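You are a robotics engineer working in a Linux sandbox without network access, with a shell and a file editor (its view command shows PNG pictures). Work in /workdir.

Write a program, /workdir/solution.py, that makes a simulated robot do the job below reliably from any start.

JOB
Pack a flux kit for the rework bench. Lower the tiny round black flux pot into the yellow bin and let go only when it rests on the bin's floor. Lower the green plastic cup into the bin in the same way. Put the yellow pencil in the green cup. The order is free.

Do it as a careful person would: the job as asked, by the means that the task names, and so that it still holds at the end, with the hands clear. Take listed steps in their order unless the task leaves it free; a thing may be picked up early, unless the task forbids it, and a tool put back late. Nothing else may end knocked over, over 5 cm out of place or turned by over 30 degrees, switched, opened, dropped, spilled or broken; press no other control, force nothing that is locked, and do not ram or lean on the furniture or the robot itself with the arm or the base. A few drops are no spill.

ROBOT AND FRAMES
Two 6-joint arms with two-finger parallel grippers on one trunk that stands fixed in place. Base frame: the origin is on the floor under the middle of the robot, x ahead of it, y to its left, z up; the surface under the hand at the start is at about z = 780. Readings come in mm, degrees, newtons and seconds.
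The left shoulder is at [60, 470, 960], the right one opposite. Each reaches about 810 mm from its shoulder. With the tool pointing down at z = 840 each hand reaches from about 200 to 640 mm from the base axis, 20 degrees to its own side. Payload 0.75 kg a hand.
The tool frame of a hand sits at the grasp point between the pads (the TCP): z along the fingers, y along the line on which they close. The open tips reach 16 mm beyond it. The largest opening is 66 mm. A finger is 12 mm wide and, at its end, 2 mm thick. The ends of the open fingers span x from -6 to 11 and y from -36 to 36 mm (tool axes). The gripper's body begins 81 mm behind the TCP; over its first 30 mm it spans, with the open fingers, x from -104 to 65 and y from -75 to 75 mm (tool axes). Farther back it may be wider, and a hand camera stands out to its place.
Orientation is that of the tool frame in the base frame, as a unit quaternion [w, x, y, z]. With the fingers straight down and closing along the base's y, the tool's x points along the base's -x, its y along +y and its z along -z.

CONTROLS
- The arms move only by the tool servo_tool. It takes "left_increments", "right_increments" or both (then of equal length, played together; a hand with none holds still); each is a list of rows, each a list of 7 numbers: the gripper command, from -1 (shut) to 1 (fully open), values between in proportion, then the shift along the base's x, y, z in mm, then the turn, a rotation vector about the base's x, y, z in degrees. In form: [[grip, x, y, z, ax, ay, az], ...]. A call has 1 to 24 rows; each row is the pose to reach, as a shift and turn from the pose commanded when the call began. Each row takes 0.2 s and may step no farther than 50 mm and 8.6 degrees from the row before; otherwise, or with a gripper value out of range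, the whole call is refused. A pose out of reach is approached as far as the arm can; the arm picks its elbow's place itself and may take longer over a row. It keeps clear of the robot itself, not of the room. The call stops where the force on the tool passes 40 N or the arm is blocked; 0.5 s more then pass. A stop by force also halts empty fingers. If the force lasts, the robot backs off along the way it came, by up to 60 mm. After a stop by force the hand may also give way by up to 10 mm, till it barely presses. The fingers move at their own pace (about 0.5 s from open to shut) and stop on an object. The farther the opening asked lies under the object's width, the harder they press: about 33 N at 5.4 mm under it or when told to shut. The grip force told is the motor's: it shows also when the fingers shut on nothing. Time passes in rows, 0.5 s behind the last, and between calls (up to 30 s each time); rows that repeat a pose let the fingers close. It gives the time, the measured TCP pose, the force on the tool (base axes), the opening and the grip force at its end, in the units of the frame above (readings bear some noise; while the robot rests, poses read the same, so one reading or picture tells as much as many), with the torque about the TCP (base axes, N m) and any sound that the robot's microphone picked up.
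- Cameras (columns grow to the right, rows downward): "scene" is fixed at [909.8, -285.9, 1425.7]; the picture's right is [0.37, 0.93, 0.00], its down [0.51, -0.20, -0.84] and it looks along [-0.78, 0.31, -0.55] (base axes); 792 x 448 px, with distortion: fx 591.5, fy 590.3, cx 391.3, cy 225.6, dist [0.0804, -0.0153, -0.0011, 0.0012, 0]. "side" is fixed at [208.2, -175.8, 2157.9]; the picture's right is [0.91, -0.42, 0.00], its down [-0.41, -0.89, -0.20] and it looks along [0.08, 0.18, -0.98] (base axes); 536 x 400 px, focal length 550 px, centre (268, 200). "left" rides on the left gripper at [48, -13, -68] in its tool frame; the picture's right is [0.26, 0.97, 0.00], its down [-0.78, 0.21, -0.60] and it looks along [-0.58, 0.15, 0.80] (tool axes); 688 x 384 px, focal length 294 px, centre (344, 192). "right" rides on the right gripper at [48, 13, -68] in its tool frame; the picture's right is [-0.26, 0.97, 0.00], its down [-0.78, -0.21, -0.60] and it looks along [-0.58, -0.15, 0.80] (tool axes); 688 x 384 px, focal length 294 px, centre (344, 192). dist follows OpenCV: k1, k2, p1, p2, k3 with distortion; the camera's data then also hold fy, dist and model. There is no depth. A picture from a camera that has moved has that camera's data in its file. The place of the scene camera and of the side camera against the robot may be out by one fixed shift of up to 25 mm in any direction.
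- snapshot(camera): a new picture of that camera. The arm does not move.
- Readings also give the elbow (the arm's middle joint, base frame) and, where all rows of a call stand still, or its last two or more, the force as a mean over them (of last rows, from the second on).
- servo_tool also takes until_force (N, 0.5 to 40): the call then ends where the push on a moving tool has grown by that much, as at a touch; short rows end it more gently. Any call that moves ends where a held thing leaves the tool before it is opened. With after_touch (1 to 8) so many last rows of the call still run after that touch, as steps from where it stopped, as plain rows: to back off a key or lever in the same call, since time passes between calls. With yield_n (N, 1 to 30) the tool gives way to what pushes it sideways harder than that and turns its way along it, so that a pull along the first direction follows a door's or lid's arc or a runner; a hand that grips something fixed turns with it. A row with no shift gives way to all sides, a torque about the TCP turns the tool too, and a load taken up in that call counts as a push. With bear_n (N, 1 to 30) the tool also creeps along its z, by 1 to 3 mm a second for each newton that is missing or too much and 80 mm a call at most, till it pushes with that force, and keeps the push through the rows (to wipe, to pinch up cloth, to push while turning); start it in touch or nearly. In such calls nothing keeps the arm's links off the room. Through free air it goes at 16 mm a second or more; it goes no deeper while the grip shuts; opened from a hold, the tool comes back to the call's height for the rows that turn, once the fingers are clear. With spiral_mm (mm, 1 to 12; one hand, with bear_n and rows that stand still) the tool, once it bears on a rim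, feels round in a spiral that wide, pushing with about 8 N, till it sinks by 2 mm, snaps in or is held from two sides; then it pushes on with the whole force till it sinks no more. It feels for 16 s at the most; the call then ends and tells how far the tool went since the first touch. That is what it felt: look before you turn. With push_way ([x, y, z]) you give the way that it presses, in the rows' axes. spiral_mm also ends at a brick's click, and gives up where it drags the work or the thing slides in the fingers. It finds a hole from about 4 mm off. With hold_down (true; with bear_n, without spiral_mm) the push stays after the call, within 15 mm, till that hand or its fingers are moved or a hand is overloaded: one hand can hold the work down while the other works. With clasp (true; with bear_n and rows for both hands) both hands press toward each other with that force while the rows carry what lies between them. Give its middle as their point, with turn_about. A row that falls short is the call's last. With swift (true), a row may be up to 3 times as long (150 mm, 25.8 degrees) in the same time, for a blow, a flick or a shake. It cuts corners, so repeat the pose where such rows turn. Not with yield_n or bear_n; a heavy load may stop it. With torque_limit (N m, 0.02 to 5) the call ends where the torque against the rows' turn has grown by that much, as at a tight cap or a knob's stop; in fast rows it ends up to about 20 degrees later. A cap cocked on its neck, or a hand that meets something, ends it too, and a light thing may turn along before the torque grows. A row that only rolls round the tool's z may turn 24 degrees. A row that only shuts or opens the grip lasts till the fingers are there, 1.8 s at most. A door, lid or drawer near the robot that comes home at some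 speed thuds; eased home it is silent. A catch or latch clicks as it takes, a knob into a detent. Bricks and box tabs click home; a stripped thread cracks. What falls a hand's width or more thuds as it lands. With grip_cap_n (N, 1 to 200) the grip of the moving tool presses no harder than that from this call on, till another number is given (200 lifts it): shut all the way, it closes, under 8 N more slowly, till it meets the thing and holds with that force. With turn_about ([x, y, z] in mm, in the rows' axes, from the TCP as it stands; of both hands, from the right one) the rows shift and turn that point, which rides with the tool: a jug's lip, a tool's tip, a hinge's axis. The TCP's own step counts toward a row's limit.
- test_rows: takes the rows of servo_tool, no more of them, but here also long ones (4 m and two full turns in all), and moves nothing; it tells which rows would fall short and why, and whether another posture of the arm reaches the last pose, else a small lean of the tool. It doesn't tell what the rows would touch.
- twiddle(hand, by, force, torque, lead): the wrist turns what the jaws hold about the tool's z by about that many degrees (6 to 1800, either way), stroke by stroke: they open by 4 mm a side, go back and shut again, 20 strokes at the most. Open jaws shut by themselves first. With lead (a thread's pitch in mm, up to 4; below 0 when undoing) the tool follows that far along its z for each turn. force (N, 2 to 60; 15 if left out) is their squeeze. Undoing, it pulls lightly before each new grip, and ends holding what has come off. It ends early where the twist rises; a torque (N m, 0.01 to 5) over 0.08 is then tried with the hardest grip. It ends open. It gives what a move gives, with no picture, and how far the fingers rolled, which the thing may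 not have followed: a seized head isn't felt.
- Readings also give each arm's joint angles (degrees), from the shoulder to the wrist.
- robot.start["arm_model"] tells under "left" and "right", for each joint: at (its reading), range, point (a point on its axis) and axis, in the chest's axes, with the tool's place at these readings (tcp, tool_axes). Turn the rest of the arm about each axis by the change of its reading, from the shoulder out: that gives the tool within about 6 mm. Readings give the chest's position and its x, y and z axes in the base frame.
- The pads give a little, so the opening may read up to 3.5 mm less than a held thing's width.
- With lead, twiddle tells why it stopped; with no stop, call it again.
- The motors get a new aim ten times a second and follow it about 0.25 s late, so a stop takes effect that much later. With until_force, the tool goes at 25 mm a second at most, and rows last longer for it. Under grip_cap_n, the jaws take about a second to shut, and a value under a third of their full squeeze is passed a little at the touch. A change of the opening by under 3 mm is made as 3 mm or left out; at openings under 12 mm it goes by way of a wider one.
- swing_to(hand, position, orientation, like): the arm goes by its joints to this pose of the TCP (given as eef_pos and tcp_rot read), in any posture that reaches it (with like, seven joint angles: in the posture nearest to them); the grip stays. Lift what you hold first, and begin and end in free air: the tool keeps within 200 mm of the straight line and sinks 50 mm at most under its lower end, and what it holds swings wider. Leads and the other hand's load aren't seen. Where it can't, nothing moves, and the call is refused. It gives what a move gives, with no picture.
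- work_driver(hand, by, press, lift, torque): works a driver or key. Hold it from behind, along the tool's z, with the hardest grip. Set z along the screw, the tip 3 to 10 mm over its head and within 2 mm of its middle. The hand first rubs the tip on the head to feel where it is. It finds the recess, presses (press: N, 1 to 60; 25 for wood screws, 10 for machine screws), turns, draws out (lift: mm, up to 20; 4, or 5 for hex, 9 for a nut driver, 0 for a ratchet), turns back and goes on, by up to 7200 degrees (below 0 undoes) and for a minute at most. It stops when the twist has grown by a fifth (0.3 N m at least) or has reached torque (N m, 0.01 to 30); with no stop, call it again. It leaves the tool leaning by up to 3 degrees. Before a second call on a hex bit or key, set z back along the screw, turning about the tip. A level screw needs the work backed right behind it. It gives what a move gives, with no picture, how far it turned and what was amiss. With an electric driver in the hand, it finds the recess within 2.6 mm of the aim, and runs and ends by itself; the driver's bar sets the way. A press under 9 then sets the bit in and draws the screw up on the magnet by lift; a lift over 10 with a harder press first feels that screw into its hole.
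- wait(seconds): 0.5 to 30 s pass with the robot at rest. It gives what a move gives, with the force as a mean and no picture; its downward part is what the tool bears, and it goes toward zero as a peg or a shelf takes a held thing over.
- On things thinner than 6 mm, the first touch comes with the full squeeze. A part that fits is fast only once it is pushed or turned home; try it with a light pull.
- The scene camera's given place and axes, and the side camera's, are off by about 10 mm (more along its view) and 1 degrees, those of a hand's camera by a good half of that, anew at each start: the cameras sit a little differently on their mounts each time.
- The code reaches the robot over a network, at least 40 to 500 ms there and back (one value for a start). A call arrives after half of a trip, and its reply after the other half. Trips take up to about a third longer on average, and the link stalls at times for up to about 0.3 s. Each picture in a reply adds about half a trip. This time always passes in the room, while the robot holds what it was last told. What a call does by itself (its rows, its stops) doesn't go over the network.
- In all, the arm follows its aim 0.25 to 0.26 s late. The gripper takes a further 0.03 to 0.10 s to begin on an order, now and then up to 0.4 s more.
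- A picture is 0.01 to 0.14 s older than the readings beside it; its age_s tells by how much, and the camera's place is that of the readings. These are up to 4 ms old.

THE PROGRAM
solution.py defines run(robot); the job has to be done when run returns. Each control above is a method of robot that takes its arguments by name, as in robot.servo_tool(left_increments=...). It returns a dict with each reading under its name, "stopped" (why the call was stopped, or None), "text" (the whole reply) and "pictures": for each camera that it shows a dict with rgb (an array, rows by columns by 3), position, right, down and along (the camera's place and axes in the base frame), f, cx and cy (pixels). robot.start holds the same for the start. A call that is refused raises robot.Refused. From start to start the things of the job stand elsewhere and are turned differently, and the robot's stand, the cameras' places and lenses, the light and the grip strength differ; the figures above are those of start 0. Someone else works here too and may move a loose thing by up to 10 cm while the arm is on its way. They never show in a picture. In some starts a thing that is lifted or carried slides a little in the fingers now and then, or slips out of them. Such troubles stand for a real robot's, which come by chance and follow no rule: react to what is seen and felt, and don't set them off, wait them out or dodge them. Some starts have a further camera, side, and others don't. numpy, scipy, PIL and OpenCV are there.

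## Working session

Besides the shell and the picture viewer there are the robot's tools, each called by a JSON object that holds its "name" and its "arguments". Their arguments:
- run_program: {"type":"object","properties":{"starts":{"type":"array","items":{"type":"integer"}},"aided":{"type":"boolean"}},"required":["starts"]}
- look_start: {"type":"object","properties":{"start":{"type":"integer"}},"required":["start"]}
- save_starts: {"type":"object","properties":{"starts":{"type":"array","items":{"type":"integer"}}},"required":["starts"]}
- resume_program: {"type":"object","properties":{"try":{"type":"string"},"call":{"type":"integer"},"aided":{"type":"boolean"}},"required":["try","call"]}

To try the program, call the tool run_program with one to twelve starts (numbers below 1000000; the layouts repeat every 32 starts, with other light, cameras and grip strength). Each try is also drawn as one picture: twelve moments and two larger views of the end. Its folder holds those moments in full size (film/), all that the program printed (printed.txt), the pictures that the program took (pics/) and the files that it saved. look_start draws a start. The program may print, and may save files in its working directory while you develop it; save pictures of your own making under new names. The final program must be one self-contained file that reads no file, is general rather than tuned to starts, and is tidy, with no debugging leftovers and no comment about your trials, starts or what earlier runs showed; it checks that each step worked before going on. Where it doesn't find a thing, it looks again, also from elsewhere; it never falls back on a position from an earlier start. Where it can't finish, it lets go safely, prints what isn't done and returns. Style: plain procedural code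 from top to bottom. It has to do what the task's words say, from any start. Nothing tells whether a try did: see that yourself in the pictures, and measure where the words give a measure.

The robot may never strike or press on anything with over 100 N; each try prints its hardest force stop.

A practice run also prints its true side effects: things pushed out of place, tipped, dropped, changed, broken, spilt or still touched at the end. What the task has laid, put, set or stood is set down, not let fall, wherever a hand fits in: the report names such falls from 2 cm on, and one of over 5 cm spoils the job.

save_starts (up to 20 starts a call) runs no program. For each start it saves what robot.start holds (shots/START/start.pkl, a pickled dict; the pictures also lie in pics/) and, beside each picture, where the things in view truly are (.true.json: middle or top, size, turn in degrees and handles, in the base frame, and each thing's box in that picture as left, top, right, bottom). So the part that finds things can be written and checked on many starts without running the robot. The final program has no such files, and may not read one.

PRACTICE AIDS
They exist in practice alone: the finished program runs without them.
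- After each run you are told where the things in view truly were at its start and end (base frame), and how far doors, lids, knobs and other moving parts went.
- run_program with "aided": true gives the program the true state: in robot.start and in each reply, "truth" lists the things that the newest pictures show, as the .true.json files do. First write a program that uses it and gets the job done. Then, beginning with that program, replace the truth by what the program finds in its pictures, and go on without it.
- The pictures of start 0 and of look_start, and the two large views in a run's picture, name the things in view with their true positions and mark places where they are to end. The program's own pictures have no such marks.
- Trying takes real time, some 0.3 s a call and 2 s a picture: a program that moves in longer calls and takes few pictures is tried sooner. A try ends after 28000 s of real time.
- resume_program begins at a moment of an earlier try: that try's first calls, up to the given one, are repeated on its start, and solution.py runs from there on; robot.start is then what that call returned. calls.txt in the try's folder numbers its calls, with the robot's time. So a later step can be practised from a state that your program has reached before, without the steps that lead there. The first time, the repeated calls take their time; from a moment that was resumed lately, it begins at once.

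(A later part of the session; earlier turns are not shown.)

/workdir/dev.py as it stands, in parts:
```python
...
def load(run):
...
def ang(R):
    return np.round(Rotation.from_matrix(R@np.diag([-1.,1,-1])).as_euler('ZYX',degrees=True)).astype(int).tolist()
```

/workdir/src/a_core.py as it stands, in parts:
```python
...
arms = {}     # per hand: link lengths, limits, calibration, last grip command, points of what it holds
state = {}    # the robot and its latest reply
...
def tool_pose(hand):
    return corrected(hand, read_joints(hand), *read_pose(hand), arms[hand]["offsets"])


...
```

```bash
cd /workdir && cat src/e_move.py src/f_job.py
```

```text
# ---------------------------------------------------------------- moving

HELD = {"pot": (14.0, 24.0), "pencil": (3.0, 9.5), "cup": (0.7, 12.0)}      # finger gaps that each thing leaves


def play(hand, steps):
    """One call with rows of shifts and turns. Returns whether it ran to its end."""
    rows = np.c_[np.full(len(steps), arms[hand]["grip"]), steps]
    try:
        state["reply"] = state["robot"].servo_tool(**{hand + "_increments": np.round(rows, 3).tolist()})
    except state["robot"].Refused:
        return False
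    return not state["reply"]["stopped"]


def servo(hand, rotations, positions):
    """Leads the tool through true poses. The rows count from where it is read to be, which makes up for its sag."""
    rotation, position = forward(hand, inverse(hand, rotations, positions)[0] - arms[hand]["offsets"])
    now_rotation, now_position = read_pose(hand)
    turns = Rotation.from_matrix(rotation @ now_rotation.T).as_rotvec(degrees=True)
    return play(hand, np.c_[position - now_position, turns])


def set_gap(hand, *gaps):
    """Moves the fingers to each of the gaps in turn."""
    for gap in gaps:
        arms[hand]["grip"] = 2 * gap / MAX_GAP - 1
        play(hand, np.zeros((2, 6)))


def has_lost(hand):
    """Whether the fingers are no longer held apart by the thing that the hand should hold."""
    name = arms[hand]["holds"]
    return name is not None and finger_gap(hand) < HELD[name][0]


def overhead(hand, rotations, positions):
    """Poses lifted so that the hand and its load pass over the things on the table."""
    points = np.vstack([*hand_points(hand, MAX_GAP), arms[hand]["load"]])
    return within_reach(hand, rotations, raised(rotations, positions, points))


def path(hand, start, goal, pace, high):
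    """Row poses on the line between two poses. The tool turns the way its joints allow, about the upright if it can."""
    share = np.linspace(0, 1, 161)[:, None]
    first, last = inverse(hand, *start)[0], inverse(hand, *goal)[0]
    by_joints = forward(hand, first + share * (last - first))[0]
    swing = np.degrees(np.unwrap(np.arctan2(by_joints[:, 1, 1], by_joints[:, 0, 1])))
    rest = Rotation.from_matrix(start[0].T @ turn("z", swing[0] - swing[-1]) @ goal[0]).as_rotvec()
    upright = turn("z", share[:, 0] * (swing[-1] - swing[0])) @ start[0] @ Rotation.from_rotvec(share * rest).as_matrix()
    for rotations in (upright, by_joints):
        positions = (overhead if high else within_reach)(hand, rotations, start[1] + share * (goal[1] - start[1]))
        positions += np.maximum(1 - 10 * share, 0) * (start[1] - positions[0])
        room = inverse(hand, rotations, positions)[1]
        if room.min() > min(room[0], room[-1], 4) - 2:
            break
    turned = Rotation.from_matrix(rotations[1:] @ np.swapaxes(rotations[:-1], 1, 2)).magnitude()
    shifted = np.linalg.norm(np.diff(positions, axis=0), axis=1)
    rows = np.r_[0, np.cumsum(np.maximum(shifted / pace, np.degrees(turned) / (pace / 5.5)) + 1e-6)]
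    picks = np.searchsorted(rows, np.linspace(0, rows[-1], int(np.ceil(rows[-1])) + 1)[1:] - 1e-9)
    return rotations[picks], positions[picks]


def glide(hand, rotation, position, pace=30.0, high=False):
    """Moves to a pose by pace mm a row. Returns whether nothing stopped it."""
    for _ in range(8):
        rotations, positions = path(hand, tool_pose(hand), (rotation, position), pace, high)
        if len(positions) <= 24:
            return servo(hand, rotations, positions)
        if not servo(hand, rotations[:20], positions[:20]):
            break
    return False


def rise(hand):
    """Goes straight up till the hand and its load are clear of all things."""
    rotation, position = tool_pose(hand)
    above = overhead(hand, rotation, position)
    for _ in range(3):
        if tool_pose(hand)[1][2] < above[2] - 8:
            glide(hand, rotation, above + 12 * UP, 20.0)


def travel(hand, rotation, position):
    """Goes up, and then over to above a pose. Returns False where it is stopped twice or loses its load."""
    for pace in (25.0 if arms[hand]["holds"] else 30.0, 15.0):
        rise(hand)
        if has_lost(hand):
            break
        if glide(hand, rotation, overhead(hand, rotation, position), pace, True):
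            return not has_lost(hand)
    return False


def upward_force(hand):
    return state["reply"][hand + "_contact_force"][2]


def lower(hand, rotation, position, height):
    """Goes down to a height over a pose in ever shorter stages, each of which corrects the one before.
    Returns False where something is in the way."""
    for stage in [h for h in (150, 125, 100, 80, 60, 45, 30, 18, 10, 4) if h > height + 2] + [height] * 3:
        goal = position + stage * UP
        if tool_pose(hand)[1][2] - goal[2] > (1.5 if stage < 15 else 5):
            free = glide(hand, rotation, goal, float(np.clip(stage / 4, 5, 15)))
            if has_lost(hand):
                return False
            if not free or (tool_pose(hand)[1][2] - goal[2] > 3 and upward_force(hand) > 15):
                state["blocked"].append((hand, rotation, position))
                return False
    return True


def touch_down(hand, depth, ease=0.0):
    """Sinks in small steps till something bears the hand: it then stays behind and feels a push beyond the joints'
    friction. Takes back the steps that it stayed behind, and by ease more. Returns whether it came to rest so."""
    heights = [tool_pose(hand)[1][2]]
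    while heights[0] - heights[-1] < depth and len(heights) < depth + 8:
        if not play(hand, [[0, 0, -1.5, 0, 0, 0]]) or has_lost(hand):
            break
        heights.append(tool_pose(hand)[1][2])
        sunk = heights[-4:][0] - heights[-1]
        if len(heights) > 3 and upward_force(hand) - 1.5 * sunk > 8.7:
            play(hand, [[0, 0, 4.5 - sunk + ease, 0, 0, 0]])
            return True
    return False


def look(hand):
    """Takes a picture with a hand's camera once the arm has come to rest."""
    state["reply"] = state["robot"].wait(seconds=0.5)
    return make_view(hand, state["robot"].snapshot(camera=hand)["pictures"][hand])


def mirrored(hand, x, y, z, yaw, pitch, roll):
    """A pose given for the right hand, or its mirror image for the left."""
    side = 1 if hand == "right" else -1
    return facing(side * yaw, pitch, side * roll), np.array([x, side * y, z], float)


PARK = (280, -470, 1120, 80, -35, 0)      # out of the other arm's way, with the bin in sight
SURVEY = [(250, -380, 1050, 0, 22, 0), (420, -380, 1060, 25, 18, -15), (330, -330, 1000, 80, -8, 0),
          (470, -230, 1040, 115, 5, 10), (330, -60, 1030, 40, -18, 0), (280, -130, 1080, 0, 10, 0),
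          (400, -130, 1030, -35, 12, 12), (300, -250, 1000, -55, -15, -5), (270, -270, 1010, 10, -22, 10)]


def park(hand):
    rotation, position = mirrored(hand, *PARK)
    if arms[hand]["holds"]:
        rotations = turn("z", np.arange(0, 360, 30)) @ tool_pose(hand)[0]
        rotation = rotations[inverse(hand, rotations, position)[1].argmax()]
    if np.linalg.norm(tool_pose(hand)[1] - position) > 40:
        travel(hand, rotation, position)


def survey():
    """Each hand in turn pictures its half of the table from many sides, a little differently each time."""
    views, change = [], np.array([20, 0, 0, 15, 0, 0]) * (0, 1, -1)[state["surveys"] % 3]
    state["surveys"] += 1
    for hand in HANDS:
        park(other_hand(hand))
        for pose in SURVEY:
            travel(hand, *mirrored(hand, *(pose + change)))
            views.append(look(hand))
    return views


# ---------------------------------------------------------------- keeping track of the things

AREA = np.array([[210.0, -540.0], [640.0, 540.0]])


def note(name, place):
    world[name] = np.array(place, float)
    world[name][2] = BIN_FLOOR if name in ("pot", "cup") and in_bin(name) else TABLE


def find(name, views, low, high):
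    """Looks for a thing in views, on the table and in the bin, and notes its place. Returns whether it is there."""
    low, high = np.maximum(low, AREA[0]), np.minimum(high, AREA[1])
    if name in ("bin", "cup"):
        place = find_vessel(name, views, low, high)
    elif name == "pencil":
        place = find_pencil(views, low, high)
    else:
        place = find_pot(views, low, high)
        if place is None:
            place = find_pot(views, low, high, BIN_FLOOR, ("cup",))
    if place is not None:
        note(name, place)
    return place is not None


def get_bearings():
    """Surveys the table, calibrates the arms on these views and finds the things. Returns whether the bin is there."""
    views = []
    for _ in range(2):
        views += survey()
        if calibrate(views) > 150 and find("bin", views, *AREA):
            for name in ("cup", "pot", "pencil"):
                find(name, views, *AREA)
            map_clutter(views)
            return True
    return False


def look_for(name, views, hands=HANDS):
    """Adds a view of a thing's last place, by the hand that gets the best one. Returns whether the views show it."""
    target = np.r_[np.clip(world[name][:2], *AREA), TABLE]
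    plans = {hand: plan_look(hand, target, views) for hand in hands}
    hand = max(hands, key=lambda hand: plans[hand][0])
    park(other_hand(hand))
    if np.isfinite(plans[hand][0]):
        travel(hand, *plans[hand][1:])
    views.append(look(hand))
    return (name != "bin" or len(views) > 2) and find(name, views, target[:2] - 140, target[:2] + 140)


def locate(name, hands=HANDS):
    """Finds a thing anew near its last place, from up to three sides. Returns whether it is there."""
    views = []
    return name in world and any(look_for(name, views, hands) for _ in range(3))


def search(name):
    """Finds a thing near its last place, or else anywhere on the table. Returns whether it was found."""
    if locate(name):
        return True
    views = survey()
    for other in ("bin", "cup"):
        find(other, views, *AREA)
    return find(name, views, *AREA) and locate(name)


def check_bin(hand):
    """The idle hand looks from its rest whether the bin has been moved, and if so finds it and what is in it anew.
    Returns whether it stands where it stood."""
    idle = other_hand(hand)
    park(idle)
    if not bin_has_moved(look(idle)):
        return True
    hands = (idle,) if arms[hand]["holds"] else HANDS
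    inside = {name: local(world[name][:3], world["bin"]) for name in ("pot", "cup")
              if in_bin(name) and name != arms[hand]["holds"]}
    locate("bin", hands)
    for name, spot in inside.items():
        world[name][:3] = placed(spot, world["bin"])
        locate(name, hands)
    park(idle)
    return False


def has_shifted(hand):
    """Looks how a held cup hangs in the fingers now. Returns whether that has changed by much."""
    if arms[hand]["holds"] != "cup":
        return False
    before, arms[hand]["load"] = arms[hand]["load"], fit_held_cup(look(hand), arms[hand]["load"])
    return np.linalg.norm(arms[hand]["load"] - before, axis=1).max() > 14


# ---------------------------------------------------------------- taking and setting down

def approach(hand, name, plan, heights):
    """Goes down towards a thing and looks at it from two heights. Returns the planned pose, corrected by what
    was seen, or None where the thing isn't there any more or the way is blocked."""
    score, rotation, position = plan
    if np.isinf(score) or not travel(hand, rotation, position):
        return None
    for height, most in zip(heights, (12, 5)):
        place = fit_edges(name, world[name], look(hand)) if lower(hand, rotation, position, height) else None
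        if place is None:
            return None
        shift = place[:3] - world[name][:3]
        if name == "pencil":
            shift -= heading(place[3]) * (shift @ heading(place[3]))
        if np.linalg.norm(shift) > most:
            return None
        world[name][:3] += shift
        position = position + shift
    return rotation, position


def take(hand, name, plan):
    """Grips a thing and lifts it. Returns whether the hand holds it."""
    if np.isinf(plan[0]) or not check_bin(hand):
        return False
    set_gap(hand, OPEN[name])
    pose = approach(hand, name, plan, (50, 28))
    if pose is None or not lower(hand, *pose, 6 if name == "pencil" else 0):
        return False
    set_gap(hand, HELD[name][1] + 4)
    if name == "pencil" and not touch_down(hand, 12, ease=4):
        return False
    set_gap(hand, 0)
    state["put"].discard(name)
    if not HELD[name][0] < finger_gap(hand) < HELD[name][1]:
        set_gap(hand, OPEN[name])
        return False
    rotation, position = tool_pose(hand)
    arms[hand].update(holds=name, load=(placed(SHAPES[name][0], world[name]) - position) @ rotation)
    rise(hand)
    has_shifted(hand)
    return not has_lost(hand)


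def load_points(hand):
    rotation, position = tool_pose(hand)
    return position + arms[hand]["load"] @ rotation.T


def let_go(hand):
    """Opens the fingers, notes where that leaves the thing, and draws the hand up and clear."""
    name = arms[hand]["holds"]
    if name:
        note(name, np.r_[load_points(hand).mean(0), world[name][3]])
        set_gap(hand, LOOSE[name])
    arms[hand].update(holds=None, load=NOTHING)
    rise(hand)
    set_gap(hand, MAX_GAP)


def set_down(hand, planner):
    """Carries what the hand holds to where the planner wants it as things stand, and lowers it.
    Lets go only once it is felt to rest there, as low as it should. Returns whether it did."""
    margin = 18 if arms[hand]["holds"] == "cup" else 9
    for _ in range(5):
        score, *pose = planner()
        if np.isinf(score) or not travel(hand, *pose):
            break
        if not check_bin(hand) or has_shifted(hand) or not lower(hand, *pose, margin) or has_shifted(hand):
            continue
        if touch_down(hand, margin + 12) and load_points(hand)[:, 2].min() < BIN_FLOOR + 11:
            let_go(hand)
            return True
        state["blocked"].append((hand, *pose))
    return False


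def give_up(hand, planner):
    """Frees the hand after a failed step. What it still holds goes back to the table, or else straight down."""
    if arms[hand]["holds"] and not has_lost(hand) and not set_down(hand, planner):
        touch_down(hand, tool_pose(hand)[1][2] - TABLE)
    let_go(hand)


# ---------------------------------------------------------------- the steps of the job

def best_grip(grips, plan_pick, plan_set):
    """Of grips (hand, lean, how the thing is held), the one that best suits both taking and setting down."""
    scores = []
    for hand, pitch, hold in grips:
        score = plan_pick(hand, hold)[0]
        scores.append(min(score, plan_set(hand, hold)[0]) + 0.1 * pitch if np.isfinite(score) else score)
    return max(scores), *grips[np.argmax(scores)][::2]


def pack_pot():
    grips = [(hand, pitch, pitch) for hand in HANDS for pitch in (-15, -22, -30)]
    score, hand, pitch = best_grip(grips, plan_pot_pick, plan_pot_set)
    if np.isinf(score):
        return
    pick = plan_pot_pick(hand, pitch)
    if take(hand, "pot", pick) and set_down(hand, lambda: plan_pot_set(hand, pitch)):
        state["put"].add("pot")
    else:
        give_up(hand, lambda: pick)


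def move_pencil():
    """Lays the pencil where there is room for the leaning grip."""
    plans = {hand: plan_pencil_move(hand) for hand in HANDS}
    hand = max(HANDS, key=lambda hand: plans[hand][0])
    score, pick, lay = plans[hand]
    if np.isfinite(score) and not (take(hand, "pencil", pick) and set_down(hand, lambda: lay)):
        give_up(hand, lambda: pick)


def put_in_cup(hand):
    """Stands the held pencil in the cup and lets go. Returns whether it got there."""
    ends = np.array([arms[hand]["load"][:6].mean(0), arms[hand]["load"][-6:].mean(0)]) * [1, 0, 1]
    ends = ends[np.argsort(np.linalg.norm(ends, axis=1))]
    for _ in range(4):
        pose = approach(hand, "cup", plan_pencil_set(hand, ends), (108, 45))
        if pose is not None and lower(hand, *pose, 0):
            let_go(hand)
            return True
        if has_lost(hand) or not locate("cup", (hand,)):
            break
    return False


def pack_pencil():
    plans = {hand: plan_pencil_pick(hand) for hand in HANDS}
    hand = max(HANDS, key=lambda hand: plans[hand][0] + min(plan_look(hand, world["cup"][:3], [])[0] - 22, 0))
    if plans[hand][0] < 18:
        move_pencil()
    elif take(hand, "pencil", plans[hand]) and put_in_cup(hand):
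        state["put"].add("pencil")
    else:
        give_up(hand, lambda: plans[hand])


def pack_cup():
    """Sets the cup into the bin, or first nearer to the other hand where no hand reaches both."""
    grips = [(hand, pitch, rim_pinch(pitch, side)) for hand in HANDS for pitch in (0, -15, -30, -40) for side in (1, -1)]
    for plan_set in (plan_cup_set, plan_cup_move):
        score, hand, load = best_grip(grips, plan_cup_pick, plan_set)
        if score > 10:
            break
    if np.isinf(score):
        return
    if not (take(hand, "cup", plan_cup_pick(hand, load)) and set_down(hand, lambda: plan_set(hand, arms[hand]["load"]))):
        give_up(hand, lambda: plan_cup_move(hand, arms[hand]["load"]))
    elif plan_set is plan_cup_set:
        state["put"].add("cup")


def is_packed(name):
    """Whether a thing was put in its place and is seen to be there; the cup has to stand upright."""
    views = []
    while name in state["put"] and len(views) < 3:
        if name == "pencil":
            if look_for("cup", views) and pencil_in_cup(views[-1]):
                return True
        elif look_for(name, views):
            if not in_bin(name):
                break
            if name == "pot" or fit_edges(name, world[name], views[-1]) is not None:
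                return True
    return False


def pack(name, step):
    """Tries a step of the job, each time after finding its things anew, till it is seen to be done."""
    for _ in range(7):
        if is_packed(name):
            return True
        if not all(search(thing) for thing in (("cup", "pencil") if name == "pencil" else (name,))):
            return False
        if name in state["put"] and in_bin(name):
            return name == "pot"
        step()
    return is_packed(name)


def run(robot):
    state.update(robot=robot, reply=robot.start, surveys=0, blocked=[], put=set())
    arms.update({hand: read_arm(robot.start, hand) for hand in HANDS})
    steps = {"pot": pack_pot, "pencil": pack_pencil, "cup": pack_cup}
    undone = list(steps)
    if get_bearings():
        for _ in range(2):      # the second round checks the first and makes up for what has come undone since
            undone = [name for name, step in steps.items() if not pack(name, step)]
    for hand in HANDS:
        park(hand)
    words = {"pot": "the flux pot is not seen lowered into the bin", "pencil": "the pencil is not seen in the cup",
             "cup": "the cup is not seen lowered into the bin"}
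    print("Not done: " + "; ".join(words[name] for name in undone) if undone else "The flux kit is packed.")
```

```bash
cd /workdir; cat build.sh devtail.py ev.py tl.py tr.py; ls runs | tail -30; ls runs/012_start35
```

```text
#!/bin/sh
cd /workdir; cat src/*.py > solution.py; [ "$1" = final ] || cat devtail.py >> solution.py; python -c "import solution"


# ---- development logging
import pickle as _pickle, time as _time, copy as _copy
_notes=[];_seen=[]
class _Spy:
    def __init__(s, robot):
        s.r=robot; s.start=robot.start; s.Refused=robot.Refused; s.log=[('start',{},robot.start)]
    def __getattr__(s,name):
        def call(**kw):
            try: out=getattr(s.r,name)(**kw)
            except s.r.Refused as e:
                s.log.append((name,kw,'REFUSED '+str(e))); raise
            s.log.append((name,kw,out)); return out
        return call
def _small(x):
    if isinstance(x,dict) and 'rgb' in x: return 'view%d'%x.setdefault('n',len(_seen)-1) if 'n' in x or not _seen.append(0) else ''
    if isinstance(x,(list,tuple)): return [_small(y) for y in x]
    if callable(x): return 'fn'
    return _copy.deepcopy(x)
_depth=[0]
def _wrap(name):
    f=globals()[name]
    def g(*a,**k):
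        n={'f':name,'a':_small(a),'k':_small(list(k.items())),'c0':len(state['spy'].log),'d':_depth[0]};_notes.append(n);t=_time.process_time()
        _depth[0]+=1
        try: r=f(*a,**k)
        finally: _depth[0]-=1
        n.update(r=_small(r),c1=len(state['spy'].log),cpu=_time.process_time()-t,world=_copy.deepcopy(world),debug=state.pop('debug',None))
        if a and isinstance(a[0],str) and a[0] in HANDS and not name.startswith('plan_'):
            n.update(pose=tool_pose(a[0]),gap=finger_gap(a[0]),force=state['reply'][a[0]+'_contact_force'],load=arms[a[0]]['load'],stopped=state['reply'].get('stopped'))
        return r
    globals()[name]=g
import inspect as _inspect
_names=list(globals())
for _n in ['calibrate','glide','rise','travel','lower','touch_down','set_gap','look','survey','fit_edges','fit_held_cup','bin_has_moved','pencil_in_cup']+[n for n in _names if n.startswith('plan_') and n!='plan_look']+[n for n in _names[_names.index('survey')+1:] if not n.startswith('_') and n not in('run','note','load_points','best_grip') and _inspect.isfunction(globals()[n])]: _wrap(_n)
_run=run
def run(robot):
    spy=_Spy(robot); state['spy']=spy
    try: _run(spy)
    finally:
        _pickle.dump(spy.log,open('log.pkl','wb'))
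        _pickle.dump({'arms':arms,'world':world,'notes':_notes,'clutter':state.get('clutter')},open('end.pkl','wb'))
# notable true events of aided runs: things that move while not held, or slide in the hand; failed steps
from dev import *
def events(run):
    L=pickle.load(open(run+'/log.pkl','rb'));E=pickle.load(open(run+'/end.pkl','rb'))
    arms.update(E['arms']);last={};out=[];prev=None;N=E['notes']
    def where(k):
        return '/'.join(n['f'] for n in N if n['c0']<=k<n.get('c1',1e9) and n['f'] not in('glide',))
    for n in N:
        if n['f']=='calibrate': out.append((0,f"calib {n['r']}")) if n['r']<400 else 0
        elif n['f']=='bin_has_moved':
            if n.get('r'): out.append((n['c0'],f"bin_has_moved {n['debug']}"))
        elif 'c1' not in n: out.append((n['c0'],'UNFINISHED '+n['f']))
        elif (n['r'] is False or n['r'] is np.False_ or (n['r'] is None and n['f'] in('fit_edges','approach','locate'))) and n['f'] not in('glide','pack_pencil','pack_cup','pack_pot','give_up','move_pencil','take','approach'):
            out.append((n['c0'],f"FAIL {where(n['c0'])} {n['f']} {[a for a in n['a'] if isinstance(a,str)]} {np.round(np.hstack(n['debug']),2) if n['debug'] and n['f'] in('fit_edges','pencil_in_cup') else ''}"))
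        if n['f']=='lower' and n.get('r') and n['a'][3]<20:
            e=n['pose'][1]-n['a'][2]-UP*n['a'][3]
            if np.hypot(*e[:2])>3.5 or abs(e[2])>4.5: out.append((n['c1']-1,f"{where(n['c0'])} h={n['a'][3]} err {e.round(1)}"))
    for k,(name,kw,d) in enumerate(L):
        if isinstance(d,str): out.append((k,d[:150]));continue
        if 'left_eef_pos' not in d: continue
        state['reply']=d
        if d.get('stopped'): out.append((k,f"{where(k)} STOP {d['stopped'][:110]}"))
        snd=[l for l in d.get('text','').split('\n') if 'sound' in l or 'heard' in l]
        if snd: out.append((k,f"{snd}"))
        T=d.get('truth') or [];T=T['things'] if isinstance(T,dict) else T
        for t in T:
            nm=t['name'].split()[-1]
            if t['name'] not in('parts bin','flux pot','plastic cup','pencil','glue box'): continue
            c=np.array(t['centre']);rel={h:(c-tool_pose(h)[1])@tool_pose(h)[0] for h in HANDS}
            held=[h for h in HANDS if np.linalg.norm(rel[h])<90 and finger_gap(h)<23 and not(nm=='cup' and 'pack_pencil' in where(k)) and not(nm=='pencil' and c[2]>815 and ('pack_cup' in where(k) or 'let_go' in where(k))) and nm not in('bin','box') and (nm=='pot')==(finger_gap(h)>15.5)]
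            if nm in last:
                c0,rel0,held0,t0,k0,R0=last[nm]
                if held and held0:
                    h=held[0];turned=np.degrees(Rotation.from_matrix(tool_pose(h)[0]@R0[h].T).magnitude())
                    if np.linalg.norm(rel[h]-rel0[h])>4+0.25*turned or abs(t['tilt']-t0['tilt'])>8+turned and nm!='pencil': out.append((k,f"{where(k)}: {nm} in hand {rel0[h].round()}->{rel[h].round()} tilt {t0['tilt']}->{t['tilt']} gap {finger_gap(h)}"))
                elif nm=='pencil' and c[2]>815 and ('pack_cup' in where(k) or np.linalg.norm(c-c0)<19): pass
                elif np.linalg.norm(c-c0)>(9 if nm=='cup' and 'let_go' in where(k) else 2.5) or abs(c[2]-c0[2])>3.5 or abs(t['tilt']-t0['tilt'])>8 and nm!='pencil':
                    out.append((k,f"{where(k)}: {nm} {c0.astype(int).tolist()}->{c.astype(int).tolist()} yaw {t0['yaw']:.0f}->{t['yaw']:.0f} tilt {t0['tilt']}->{t['tilt']}"+(f' (last seen {k0})' if k-k0>2 else '')))
            last[nm]=(c,rel,held,t,k,{h:tool_pose(h)[0] for h in HANDS})
    return [f'  {k} {s}' for k,s in sorted(out,key=lambda x:x[0])]
for r in sys.argv[1:]:
    for run in sorted(glob.glob('/workdir/runs/'+r)):
        print('\n'.join([run.split('/')[-1]]+events(run)))
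# timeline of a run: tl.py run [from call] [to call] [-g]
from dev import *
args=[a for a in sys.argv[1:] if a[0]!='-']
run='/workdir/runs/'+args[0];E=pickle.load(open(run+'/end.pkl','rb'))
lo=int(args[1]) if len(args)>1 else 56;hi=int(args[2]) if len(args)>2 else 9999
r=lambda x,n=0:np.round(np.asarray(x,float),n).tolist() if n else np.round(np.asarray(x,float)).astype(int).tolist()
def sh(x):
    if isinstance(x,np.ndarray): return ang(x) if x.shape==(3,3) else r(x,1) if x.size<7 else 'arr'
    if isinstance(x,(list,tuple)): return [sh(y) for y in x] if len(x)<7 else 'list'
    if isinstance(x,float): return round(float(x),2)
    return x
for n in E['notes']:
    if not lo<=n['c0']<=hi or 'c1' not in n: continue
    f=n['f'];s=' '*n['d']+f"{n['c0']} {f} "
    if f.startswith('plan_') and '-p' not in sys.argv: continue
    if f in('look','travel','look_at','set_gap','lower') and '-b' in sys.argv and n['r'] is not False: continue
    if f=='glide':
        if '-g' not in sys.argv: continue
        R,p=n['a'][1:3];s+=f"to {r(p)} err {r(n['pose'][1]-p,1)} rot {r(Rotation.from_matrix(n['pose'][0]@R.T).as_rotvec(degrees=True),1)} F {r(n['force'])} {n['stopped'] or ''}"
    elif f in('rise','travel'):
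        if '-g' not in sys.argv and f=='rise': continue
        s+=f"at {r(n['pose'][1])} {ang(n['pose'][0])} {n['stopped'] or ''}"
    elif f=='lower': s+=f"h={n['a'][3]} err {r(n['pose'][1]-n['a'][2]-UP*n['a'][3],1)} rot {r(Rotation.from_matrix(n['pose'][0]@n['a'][1].T).as_rotvec(degrees=True),1)} F {r(n['force'])} ->{n['r']}"
    elif f=='touch_down': s+=f"{n['c1']-n['c0']} steps at {r(n['pose'][1],1)} F {r(n['force'])} ->{n['r']}"
    elif f=='set_gap': s+=f"{n['a'][1:]} gap {n['gap']} at {r(n['pose'][1],1)} {n['stopped'] or ''}"
    elif f=='look': s+=f"{n['r']} gap {n['gap']}"
    else: s+=f"{sh([a for a in n['a'] if isinstance(a,(str,int))])} -> {sh(n['r'])} {sh(n['debug']) if n['debug'] is not None and '-d' in sys.argv else ''}"+(f" cpu {n['cpu']:.0f}" if n['cpu']>5 and n['c0']==n['c1'] else '')
    print(s)
# truth changes over a run (aided)
from dev import *
L=pickle.load(open('/workdir/runs/'+sys.argv[1]+'/log.pkl','rb'))
last={}
for k,(name,kw,d) in enumerate(L):
    if isinstance(d,str) or not d.get('truth'): continue
    T=d['truth'];T=T['things'] if isinstance(T,dict) else T
    out=[]
    for t in T:
        if t['name'] in('parts bin','flux pot','plastic cup','pencil','glue box'):
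            v=(tuple(int(x) for x in t['centre']),int(t['yaw']),t['tilt'])
            if last.get(t['name'])!=v: out.append(f"{t['name'].split()[-1]} {v}")
            last[t['name']]=v
    if out: print(k,name,'; '.join(out))
008_start9
009_start5
010_start0
010_start10
010_start12
010_start5
011_start1
011_start11
011_start13
011_start14
011_start15
011_start2
011_start3
011_start4
011_start6
011_start7
011_start8
011_start9
012_start16
012_start17
012_start18
012_start19
012_start32
012_start33
012_start34
012_start35
012_start36
012_start37
012_start38
012_start39
calls.txt
end.pkl
film
film.png
log.pkl
pics
printed.txt
solution.py
```

```bash
cd /workdir && cat runs/012_start35/printed.txt; cat runs/012_start17/printed.txt; cat runs/012_start38/printed.txt; python tr.py 012_start35 | sed -n 1,80p | awk '$1>140 && $1<200'; python tl.py 012_start35 135 200
```

```text
The flux kit is packed.
The flux kit is packed.
The flux kit is packed.
151 servo_tool pencil ((301, 351, 784), 58, 2)
152 servo_tool pencil ((302, 352, 951), 57, 1)
153 servo_tool pencil ((282, 295, 784), 125, 0)
190 servo_tool pencil ((281, 296, 784), 125, 0)
191 servo_tool pencil ((289, 305, 907), 126, 163)
192 servo_tool pencil ((342, 340, 784), 119, 60)
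    136 fit_edges ['pencil', 'view27'] -> [300.2, 352.6, 780.0, 57.9] 
    136 lower h=28 err [0.0, -0.6, 0.7] rot [-0.2, 0.1, -0.0] F [-3, 1, 4] ->True
    137 look view28 gap 34.0
    139 fit_edges ['pencil', 'view28'] -> [299.1, 350.7, 780.0, 57.9] 
   139 lower h=6 err [-0.9, 0.0, -1.1] rot [0.0, -0.1, -0.1] F [-7, -1, 4] ->True
   142 set_gap [13.5] gap 14.0 at [316.9, 379.6, 801.5] 
   143 touch_down 8 steps at [316.5, 380.2, 796.8] F [-4, -1, -1] ->True
   151 set_gap [0] gap 5.9 at [316.1, 380.6, 796.9] 
   153 has_shifted ['left'] -> False 
  153 put_in_cup ['left'] -> False 
   153 approach ['left', 'cup'] -> None 
    153 travel at [372, 265, 998] [-147, -21, 0] stopped in row 9 (left hand): the held thing left the tool; the commanded pose is now the measured one
  154 give_up ['left', 'fn'] -> None 
   154 let_go ['left'] -> None 
    154 set_gap [15.0] gap 15.1 at [371.7, 265.4, 998.0] 
    155 set_gap [66.0] gap 65.6 at [371.8, 265.6, 998.1] 
 156 is_packed ['pencil'] -> False 
 156 search ['cup'] -> True 
  156 locate ['cup'] -> True 
   156 look_for ['cup'] -> True 
    156 travel at [416, 121, 971] [-180, 14, 0] 
    157 look view29 gap 65.6
    159 find ['cup'] -> True 
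 159 search ['pencil'] -> True 
  159 locate ['pencil'] -> True 
   159 look_for ['pencil'] -> True 
    159 travel at [370, 280, 975] [105, 13, 0] 
    162 look view30 gap 65.6
    164 find ['pencil'] -> True 
 164 pack_pencil [] -> None 
  164 move_pencil [] -> None 
   164 take ['left', 'pencil'] -> False 
    164 check_bin ['left'] -> True 
     164 look view31 gap 65.9
     166 bin_has_moved ['view31'] -> False 
    166 set_gap [34.0] gap 33.8 at [369.1, 279.8, 975.1] 
    167 approach ['left', 'pencil'] -> [[-53, 0, 0], [285.7, 288.8, 796.0]] 
     167 travel at [285, 288, 958] [-54, 0, -1] 
     169 lower h=50 err [0.9, 0.4, -0.4] rot [0.0, -0.2, -0.2] F [3, -1, 7] ->True
     175 look view32 gap 33.8
     177 fit_edges ['pencil', 'view32'] -> [280.6, 294.2, 780.0, 126.5] 
     177 lower h=28 err [0.4, -0.8, 1.5] rot [-0.2, -0.1, 0.0] F [3, -2, 6] ->True
     178 look view33 gap 33.8
     180 fit_edges ['pencil', 'view33'] -> [280.7, 295.5, 780.0, 126.5] 
    180 lower h=6 err [-0.2, 0.4, -0.4] rot [-0.1, -0.0, 0.2] F [3, -3, 6] ->True
    183 set_gap [13.5] gap 13.8 at [285.3, 289.4, 800.9] 
    184 touch_down 6 steps at [285.6, 289.8, 795.2] F [-2, 0, -1] ->True
    190 set_gap [0] gap 6.2 at [284.4, 290.9, 795.4] 
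    192 has_shifted ['left'] -> False 
   192 give_up ['left', 'fn'] -> None 
    192 let_go ['left'] -> None 
     192 set_gap [15.0] gap 15.1 at [284.0, 292.1, 959.1] 
     193 set_gap [66.0] gap 65.6 at [284.3, 291.9, 959.6] 
 194 is_packed ['pencil'] -> False 
 194 search ['cup'] -> True 
  194 locate ['cup'] -> True 
   194 look_for ['cup'] -> True 
    194 travel at [417, 118, 978] [-180, 12, 0] 
    195 look view34 gap 65.6
    197 find ['cup'] -> True 
 197 search ['pencil'] -> True 
  197 locate ['pencil'] -> True 
   197 look_for ['pencil'] -> True 
    197 travel at [296, 290, 977] [0, 15, 2] 
    199 look view35 gap 65.6
```

```bash
cd /workdir && python tr.py 012_start17 | awk '$1>140 && $1<160'; python tl.py 012_start17 135 152;  python tr.py 012_start38 | awk '$1>195 && $1<210'; python tl.py 012_start38 185 208; python tl.py 012_start34 205 230 -g; python tr.py 012_start34 | awk '$1>215 && $1<230'
```

```text
147 servo_tool pencil ((263, 311, 784), 149, 2)
148 servo_tool pencil ((270, 332, 784), 151, 0)
     135 look view28 gap 34.0
     137 fit_edges ['pencil', 'view28'] -> [267.5, 306.1, 780.0, 148.7] 
    137 lower h=6 err [-1.1, -0.6, -0.7] rot [0.5, -0.1, 0.0] F [2, 1, 8] ->True
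    140 set_gap [13.5] gap 13.9 at [268.5, 304.5, 800.2] 
    141 touch_down 6 steps at [268.0, 304.6, 796.6] F [0, 0, -7] ->True
    147 set_gap [0] gap 6.1 at [266.9, 305.6, 796.6] 
    150 has_shifted ['left'] -> False 
   150 give_up ['left', 'fn'] -> None 
    150 let_go ['left'] -> None 
     150 set_gap [15.0] gap 15.0 at [267.3, 307.6, 960.5] 
     151 set_gap [66.0] gap 65.8 at [267.6, 307.7, 961.0] 
 152 is_packed ['pencil'] -> False 
 152 search ['cup'] -> True 
  152 locate ['cup'] -> True 
   152 look_for ['cup'] -> True 
    152 travel at [406, 171, 977] [75, 13, 1] 
203 servo_tool pencil ((338, 313, 784), -159, 63)
204 servo_tool pencil ((345, 284, 784), -156, 120)
    188 look view33 gap 34.1
    190 fit_edges ['pencil', 'view33'] -> [332.4, 316.0, 780.0, -158.8] 
    190 lower h=28 err [-1.1, 0.5, 0.4] rot [-0.1, 0.3, -0.0] F [0, 1, 5] ->True
    191 look view34 gap 34.1
    193 fit_edges ['pencil', 'view34'] -> [336.1, 317.6, 780.0, -158.8] 
   193 lower h=6 err [-0.7, 0.8, -0.0] rot [0.1, -0.0, -0.2] F [-14, 3, 6] ->True
   196 set_gap [13.5] gap 14.1 at [372.8, 332.6, 802.4] 
   197 touch_down 6 steps at [373.3, 332.4, 799.6] F [-8, 2, 2] ->True
   203 set_gap [0] gap 6.2 at [373.4, 332.2, 799.6] 
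   206 has_shifted ['left'] -> False 
  206 give_up ['left', 'fn'] -> None 
   206 let_go ['left'] -> None 
    206 set_gap [15.0] gap 15.0 at [374.0, 332.0, 962.9] 
    207 set_gap [66.0] gap 66.0 at [374.0, 331.6, 963.4] 
 208 is_packed ['pencil'] -> False 
 208 search ['cup'] -> True 
  208 locate ['cup'] -> True 
   208 look_for ['cup'] -> True 
    208 travel at [315, 105, 970] [60, 14, 1] 
    205 find ['cup'] -> True 
 205 pack_cup [] -> None 
  205 take ['right', 'cup'] -> True 
   205 check_bin ['right'] -> True 
    205 travel at [283, 469, 1136] [-79, -33, 0] 
     205 rise at [391, 94, 972] [180, 15, 0] 
     205 glide to [280, 470, 1120] err [2.8, -0.6, 16.1] rot [1.9, 0.3, 1.4] F [7, 2, -1] 
    206 look view37 gap 66.0
    208 bin_has_moved ['view37'] -> False 
   208 set_gap [36.0] gap 35.9 at [280.0, -470.6, 1136.2] 
   209 approach ['right', 'cup'] -> [[73, -30, -6], [379.2, 93.1, 881.0]] 
    209 travel at [378, 86, 952] [73, -29, -6] 
     209 rise at [280, -471, 1136] [80, -34, -1] 
     209 glide to [379, 90, 961] err [-1.3, -3.7, -9.3] rot [-1.3, 0.1, -0.3] F [-13, -25, -5] 
    210 lower h=50 err [-0.8, 1.0, 0.8] rot [0.0, 0.0, 0.2] F [3, 6, 8] ->True
     210 glide to [379, 90, 941] err [0.3, 3.4, 6.6] rot [0.6, -0.5, 0.1] F [2, 5, 6] 
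     211 glide to [379, 90, 931] err [-0.8, 1.0, 0.8] rot [0.0, 0.0, 0.2] F [3, 6, 8] 
    212 look view38 gap 35.9
    214 fit_edges ['cup', 'view38'] -> [408.2, 80.6, 780.0, 0.0] 
    214 lower h=28 err [1.1, -1.1, 1.7] rot [0.1, -0.1, 0.0] F [2, 4, 7] ->True
     214 glide to [377, 92, 909] err [1.1, -1.1, 1.7] rot [0.1, -0.1, 0.0] F [2, 4, 7] 
    215 look view39 gap 35.9
    217 fit_edges ['cup', 'view39'] -> [410.1, 81.6, 780.0, 0.0] 
   217 lower h=0 err [-1.6, -1.7, -4.9] rot [-0.6, 0.3, 0.2] F [-10, -21, 0] ->True
    217 glide to [379, 93, 899] err [-0.3, -1.4, -3.2] rot [-0.5, 0.2, -0.0] F [-7, -12, 2] 
    218 glide to [379, 93, 891] err [1.2, 1.4, 2.1] rot [0.4, -0.3, -0.3] F [3, 7, 6] 
    219 glide to [379, 93, 885] err [0.1, -0.7, 0.9] rot [0.3, -0.2, -0.4] F [4, 5, 5] 
    220 glide to [379, 93, 881] err [-1.6, -1.7, -4.9] rot [-0.6, 0.3, 0.2] F [-10, -21, 0] 
   221 set_gap [16.0] gap 15.8 at [377.5, 91.4, 875.9] 
   222 set_gap [0] gap 5.1 at [377.6, 91.5, 875.5] 
   223 rise at [369, 78, 1045] [73, -29, -6] stopped in row 2 (right hand): the force on the tool passed its limit at 40 N (the readings are from after the stop); the commanded pose is now the measured one
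    223 glide to [372, 81, 1047] err [-0.0, 1.2, -31.3] rot [-2.3, 1.5, 0.2] F [0, -2, -10] 
    224 glide to [372, 81, 1047] err [-3.0, -2.6, -2.1] rot [-0.3, 0.3, 0.1] F [-16, -26, -11] stopped in row 2 (right hand): the force on the tool passed its limit at 40 N (the readings are from after the stop); the commanded pose is now the measured one
   225 has_shifted ['right'] -> False 
    225 look view40 gap 5.1
    227 fit_held_cup ['view40'] -> arr 
  227 set_down ['right', 'fn'] -> True 
   227 travel at [399, -54, 1019] [62, -29, -4] 
    227 rise at [369, 79, 1045] [73, -29, -5] 
    227 glide to [397, -57, 1032] err [2.1, 2.4, -13.1] rot [-1.3, 0.9, 0.2] F [14, 18, 4] 
   228 check_bin ['right'] -> True 
    228 look view41 gap 66.0
    230 bin_has_moved ['view41'] -> False 
   230 has_shifted ['right'] -> False 
    230 look view42 gap 5.1
221 servo_tool cup ((405, 77, 833), -1, 0); pencil ((406, 64, 826), 93, 74)
222 servo_tool cup ((405, 75, 834), -5, 3); pencil ((405, 64, 827), 85, 72)
223 servo_tool cup ((398, 66, 975), -4, 3); pencil ((397, 55, 968), 89, 73)
224 servo_tool cup ((395, 64, 1004), -4, 3); pencil ((395, 53, 997), 86, 72)
225 wait cup ((396, 65, 1004), -4, 3); pencil ((396, 54, 997), 85, 72)
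227 servo_tool cup ((422, -74, 979), -14, 2); pencil ((422, -75, 966), 90, 60)
228 wait cup ((422, -75, 978), -14, 2); pencil ((421, -76, 965), 90, 60)
```

```bash
cd /workdir && cat dev.py && cat > t29.py <<'EOF'
# pencil grips: how deep, and did it slip out
from dev import *
for run in sorted(glob.glob('/workdir/runs/01[0-9]_*'))+sorted(glob.glob('/workdir/runs/00[89]_*')):
    try: L=pickle.load(open(run+'/log.pkl','rb'));E=pickle.load(open(run+'/end.pkl','rb'))
    except Exception as e: continue
    arms.update(E['arms']);N=E['notes']
    for n in N:
        if n['f']=='take' and n['a'][1]=='pencil' and 'c1' in n:
            h=n['a'][0]
            sub=[m for m in N if n['c0']<=m['c0']<n['c1'] and m['f']=='set_gap' and m['a'][1]==0]
            if not sub: continue
            k=sub[0]['c0']
            def tip(k):
                state['reply']=L[k][2];R,p=tool_pose(h)
                c=[(p+R@np.array([x,s*3,16]))[2]-780 for x in (-2,8.5) for s in (-1,1)]
                return min(c)
            zs=[tip(j) for j in range(k-3,k+1)]
            state['reply']=L[k][2];R,p=tool_pose(h)
            out=[];lost=''
            for j in range(k,k+25):
                d=L[j][2]
                if isinstance(d,str) or 'left_eef_pos' not in d: continue
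                g=d[h+'_finger_gap']
                if L[j][0]=='servo_tool' and h+'_increments' in L[j][1] and L[j][1][h+'_increments'][0][0]>-0.99: break
                if g<3: lost='LOST';break
                if not out or abs(out[-1]-g)>0.15: out.append(g)
            print(run.split('/')[-1].ljust(12),k,h[0],str(ang(R)).ljust(18),'tip',np.round(zs,1),'F',np.round(L[k][2][h+'_contact_force'][2]),'grip',L[k][2][h+'_grasp_force'],'gaps',out,lost)
EOF
python t29.py
```

```text
import glob,pickle,time,sys,json
for _f in sorted(glob.glob('/workdir/src/*.py')): exec(compile(open(_f).read(),_f,'exec'))
views=[]
np.set_printoptions(precision=2,suppress=True,linewidth=200)
def load_old(run):
    L=pickle.load(open(run+'/log.pkl','rb'));st=L[0][1];views.clear();world.clear()
    for h in HANDS: arms[h]=read_arm(st,h)
    for tag,d in L:
        if tag=='snap':
            for h in HANDS:
                if h in d['pictures']:
                    state['reply']=d['reading'];views.append(make_view(h,d['pictures'][h]))
    return L
def tile(ims,cols,out='v/a.png',scale=1):
    ims=[cv2.resize(i,None,fx=scale,fy=scale,interpolation=cv2.INTER_AREA if scale<1 else cv2.INTER_CUBIC) if scale!=1 else i for i in ims]
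    ims=[np.dstack([i]*3) if i.ndim==2 else i for i in ims]
    h=max(i.shape[0] for i in ims);w=max(i.shape[1] for i in ims);rows=(len(ims)+cols-1)//cols
    M=np.zeros((rows*h,cols*w,3),np.uint8)
    for k,i in enumerate(ims): M[k//cols*h:k//cols*h+i.shape[0],k%cols*w:k%cols*w+i.shape[1]]=i
    cv2.imwrite(out,M[...,::-1])
def load(run):
    L=pickle.load(open(run+'/log.pkl','rb'));st=L[0][2];views.clear();world.clear()
    for h in HANDS: arms[h]=read_arm(st,h)
    state['reply']=st
    for k,(name,kw,d) in enumerate(L):
        if isinstance(d,str): continue
        if name=='snapshot':
            if kw['camera'] in HANDS: views.append(make_view(kw['camera'],d['pictures'][kw['camera']])); views[-1]['call']=k
        elif 'left_eef_pos' in d: state['reply']=d
    return L
def truth(s):
    T={}
    for f in glob.glob(f'/workdir/shots/{int(s)%32}/pics/*.true.json'):
        for t in json.load(open(f))['things']: T.setdefault(t['name'],t)
    return T
def loadc(s):
    cal={}
    for f in ('calA.pkl','calB.pkl'): cal.update(pickle.load(open('/workdir/'+f,'rb')))
    L=load(f'/workdir/runs/006_start{s}')
    for h in HANDS: arms[h]['offsets'],arms[h]['mount']=cal[(s,h)]
    for v in views: place_view(v)
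    return L
STARTS=(0,1,2,5,6,9,12,14,16,18)
def loadn(run):
    """a run of the job program, with its calibration"""
    run=run if '/' in run else '/workdir/runs/'+run
    L=load(run);E=pickle.load(open(run+'/end.pkl','rb'))
    for h in HANDS: arms[h].update(offsets=E['arms'][h]['offsets'],mount=E['arms'][h]['mount'])
    for v in views:
        place_view(v)
        v['truth']={t['name']:t for t in (L[v['call']][2].get('truth') or [])} if not isinstance(L[v['call']][2].get('truth'),dict) else {t['name']:t for t in L[v['call']][2]['truth']['things']}
    state['clutter']=E['clutter'];state['blocked']=[]
    return L,E
def ang(R):
    return np.round(Rotation.from_matrix(R@np.diag([-1.,1,-1])).as_euler('ZYX',degrees=True)).astype(int).tolist()
010_start0   155 l [-85, 1, -1]       tip [-0.3 -0.3 -0.1 -0.1] F -1.0 grip 32.9 gaps [6.1] 
010_start0   216 l [-140, -51, -1]    tip [0.8 0.6 1.  1.1] F 0.0 grip 32.9 gaps [6.1, 5.3] 
010_start10  157 l [-146, -50, 0]     tip [2.4 2.4 2.4 3.4] F 0.0 grip 33.3 gaps [6.2, 5.3] 
010_start12  157 l [11, -50, 1]       tip [0.8 0.8 0.6 0.6] F 0.0 grip 22.5 gaps [6.2, 5.3, 5.6] 
010_start5   177 l [-53, 1, 0]        tip [0.7 0.7 0.7 0.5] F -1.0 grip 33.4 gaps [6.1] 
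010_start5   240 l [-141, -50, 0]     tip [2.1 2.  2.  2. ] F 1.0 grip 32.9 gaps [6.1, 5.5] 
011_start1   156 l [-123, -50, -1]    tip [1.9 1.8 1.9 1.9] F -0.0 grip 20.4 gaps [6.2, 5.6] 
011_start11  156 l [42, 0, 0]         tip [2.3 2.3 2.4 2.4] F 3.0 grip 33.0 gaps [6.1, 5.4] 
011_start11  220 l [-79, -50, 0]      tip [3.1 2.8 2.9 2.9] F 3.0 grip 33.5 gaps [6.1, 5.4] 
011_start13  156 l [-162, -50, 0]     tip [1.5 1.5 1.6 1.6] F 1.0 grip 33.3 gaps [5.9] 
011_start14  159 l [100, -50, -1]     tip [2.2 2.1 2.2 2.6] F 2.0 grip 20.1 gaps [6.2] 
011_start15  161 l [-3, 0, 0]         tip [2.  2.  2.  1.9] F 5.0 grip 32.8 gaps [6.1] 
011_start15  228 l [-79, -50, -1]     tip [2.7 2.6 2.6 2.6] F 0.0 grip 32.4 gaps [6.1] 
011_start2   156 l [-93, -50, -1]     tip [3.4 3.3 3.4 3.3] F 1.0 grip 30.3 gaps [6.1] 
011_start3   155 l [-122, -51, -1]    tip [0.9 0.8 1.1 1.1] F -0.0 grip 33.1 gaps [5.9] 
011_start4   153 l [-54, -44, -1]     tip [2.3 2.1 2.1 2. ] F -0.0 grip 23.5 gaps [6.4] 
011_start6   155 l [113, -16, 0]      tip [0.9 0.8 1.  1.6] F 1.0 grip 33.1 gaps [6.0] 
011_start6   219 l [-141, -50, -1]    tip [1.3 1.3 1.5 1.5] F 4.0 grip 32.6 gaps [6.0] 
011_start7   179 l [55, -50, 0]       tip [1.9 1.8 2.  2.1] F 3.0 grip 32.4 gaps [6.0] 
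011_start8   185 l [-44, 0, 0]        tip [0.9 0.9 1.  1. ] F 3.0 grip 32.7 gaps [5.9] 
011_start8   252 l [-78, -50, 0]      tip [1.8 1.7 1.8 2.1] F 2.0 grip 33.2 gaps [5.9] 
011_start9   153 l [-107, -50, -1]    tip [1.5 1.5 1.5 1.6] F -0.0 grip 20.4 gaps [6.3] 
012_start16  247 l [-59, -50, -1]     tip [0.5 0.6 0.6 0.6] F -0.0 grip 22.6 gaps [6.3] 
012_start17  147 l [-31, 1, 0]        tip [0.5 0.5 0.5 0.6] F -0.0 grip 26.0 gaps [6.1] LOST
012_start17  183 l [-29, 41, 0]       tip [1.5 1.4 1.5 1.7] F -0.0 grip 25.7 gaps [6.1, 5.5] 
012_start18  157 l [60, 0, 0]         tip [-1.1 -1.1 -1.  -0. ] F 2.0 grip 32.8 gaps [6.1, 5.5] 
012_start18  220 l [-80, -50, 0]      tip [0.6 0.5 0.6 0.5] F 2.0 grip 32.8 gaps [6.1, 5.5] 
012_start19  166 l [8, -50, 0]        tip [2.  2.  2.2 2.2] F -1.0 grip 32.9 gaps [6.1] 
012_start32  147 l [-85, 15, 0]       tip [0.2 0.1 0.1 0.2] F 0.0 grip 32.2 gaps [6.1] 
012_start32  206 l [60, -50, 0]       tip [0.9 0.8 0.8 0.9] F 0.0 grip 32.2 gaps [6.1] 
012_start33  148 l [-123, -50, 0]     tip [2.1 2.1 2.1 2.8] F 3.0 grip 25.8 gaps [6.1] 
012_start34  175 l [-93, -50, 0]      tip [0.5 0.4 0.4 0.4] F 1.0 grip 33.1 gaps [6.2, 5.5] 
012_start35  151 l [-121, -50, -1]    tip [-0.2 -0.2  0.1  0.1] F 0.0 grip 23.5 gaps [5.9] LOST
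012_start35  190 l [-53, 1, 0]        tip [ 0.1 -0.9 -0.8 -0.6] F 0.0 grip 24.6 gaps [6.2] LOST
012_start35  230 l [120, -50, 0]      tip [-0.1 -0.1  0.1  0. ] F 2.0 grip 23.7 gaps [6.2] 
012_start36  146 l [-53, -44, -1]     tip [1.5 1.4 1.6 1.6] F -0.0 grip 24.6 gaps [6.2, 5.7, 5.4] 
012_start37  146 l [-44, 40, 0]       tip [1.2 1.2 1.7 2.3] F -1.0 grip 32.8 gaps [6.2] 
012_start38  148 l [-68, 15, 0]       tip [1.6 1.6 1.7 2.1] F -0.0 grip 26.1 gaps [6.2, 5.5] 
012_start38  203 l [-159, -50, 0]     tip [2.7 2.7 2.8 2.8] F 2.0 grip 25.9 gaps [6.2] LOST
012_start38  240 l [-156, -50, 0]     tip [2.6 2.6 2.7 2.8] F 0.0 grip 25.7 gaps [6.2, 5.9, 5.5] 
012_start39  153 l [-127, -40, 0]     tip [1.8 1.8 2.  1.9] F 1.0 grip 24.5 gaps [6.3] 
```

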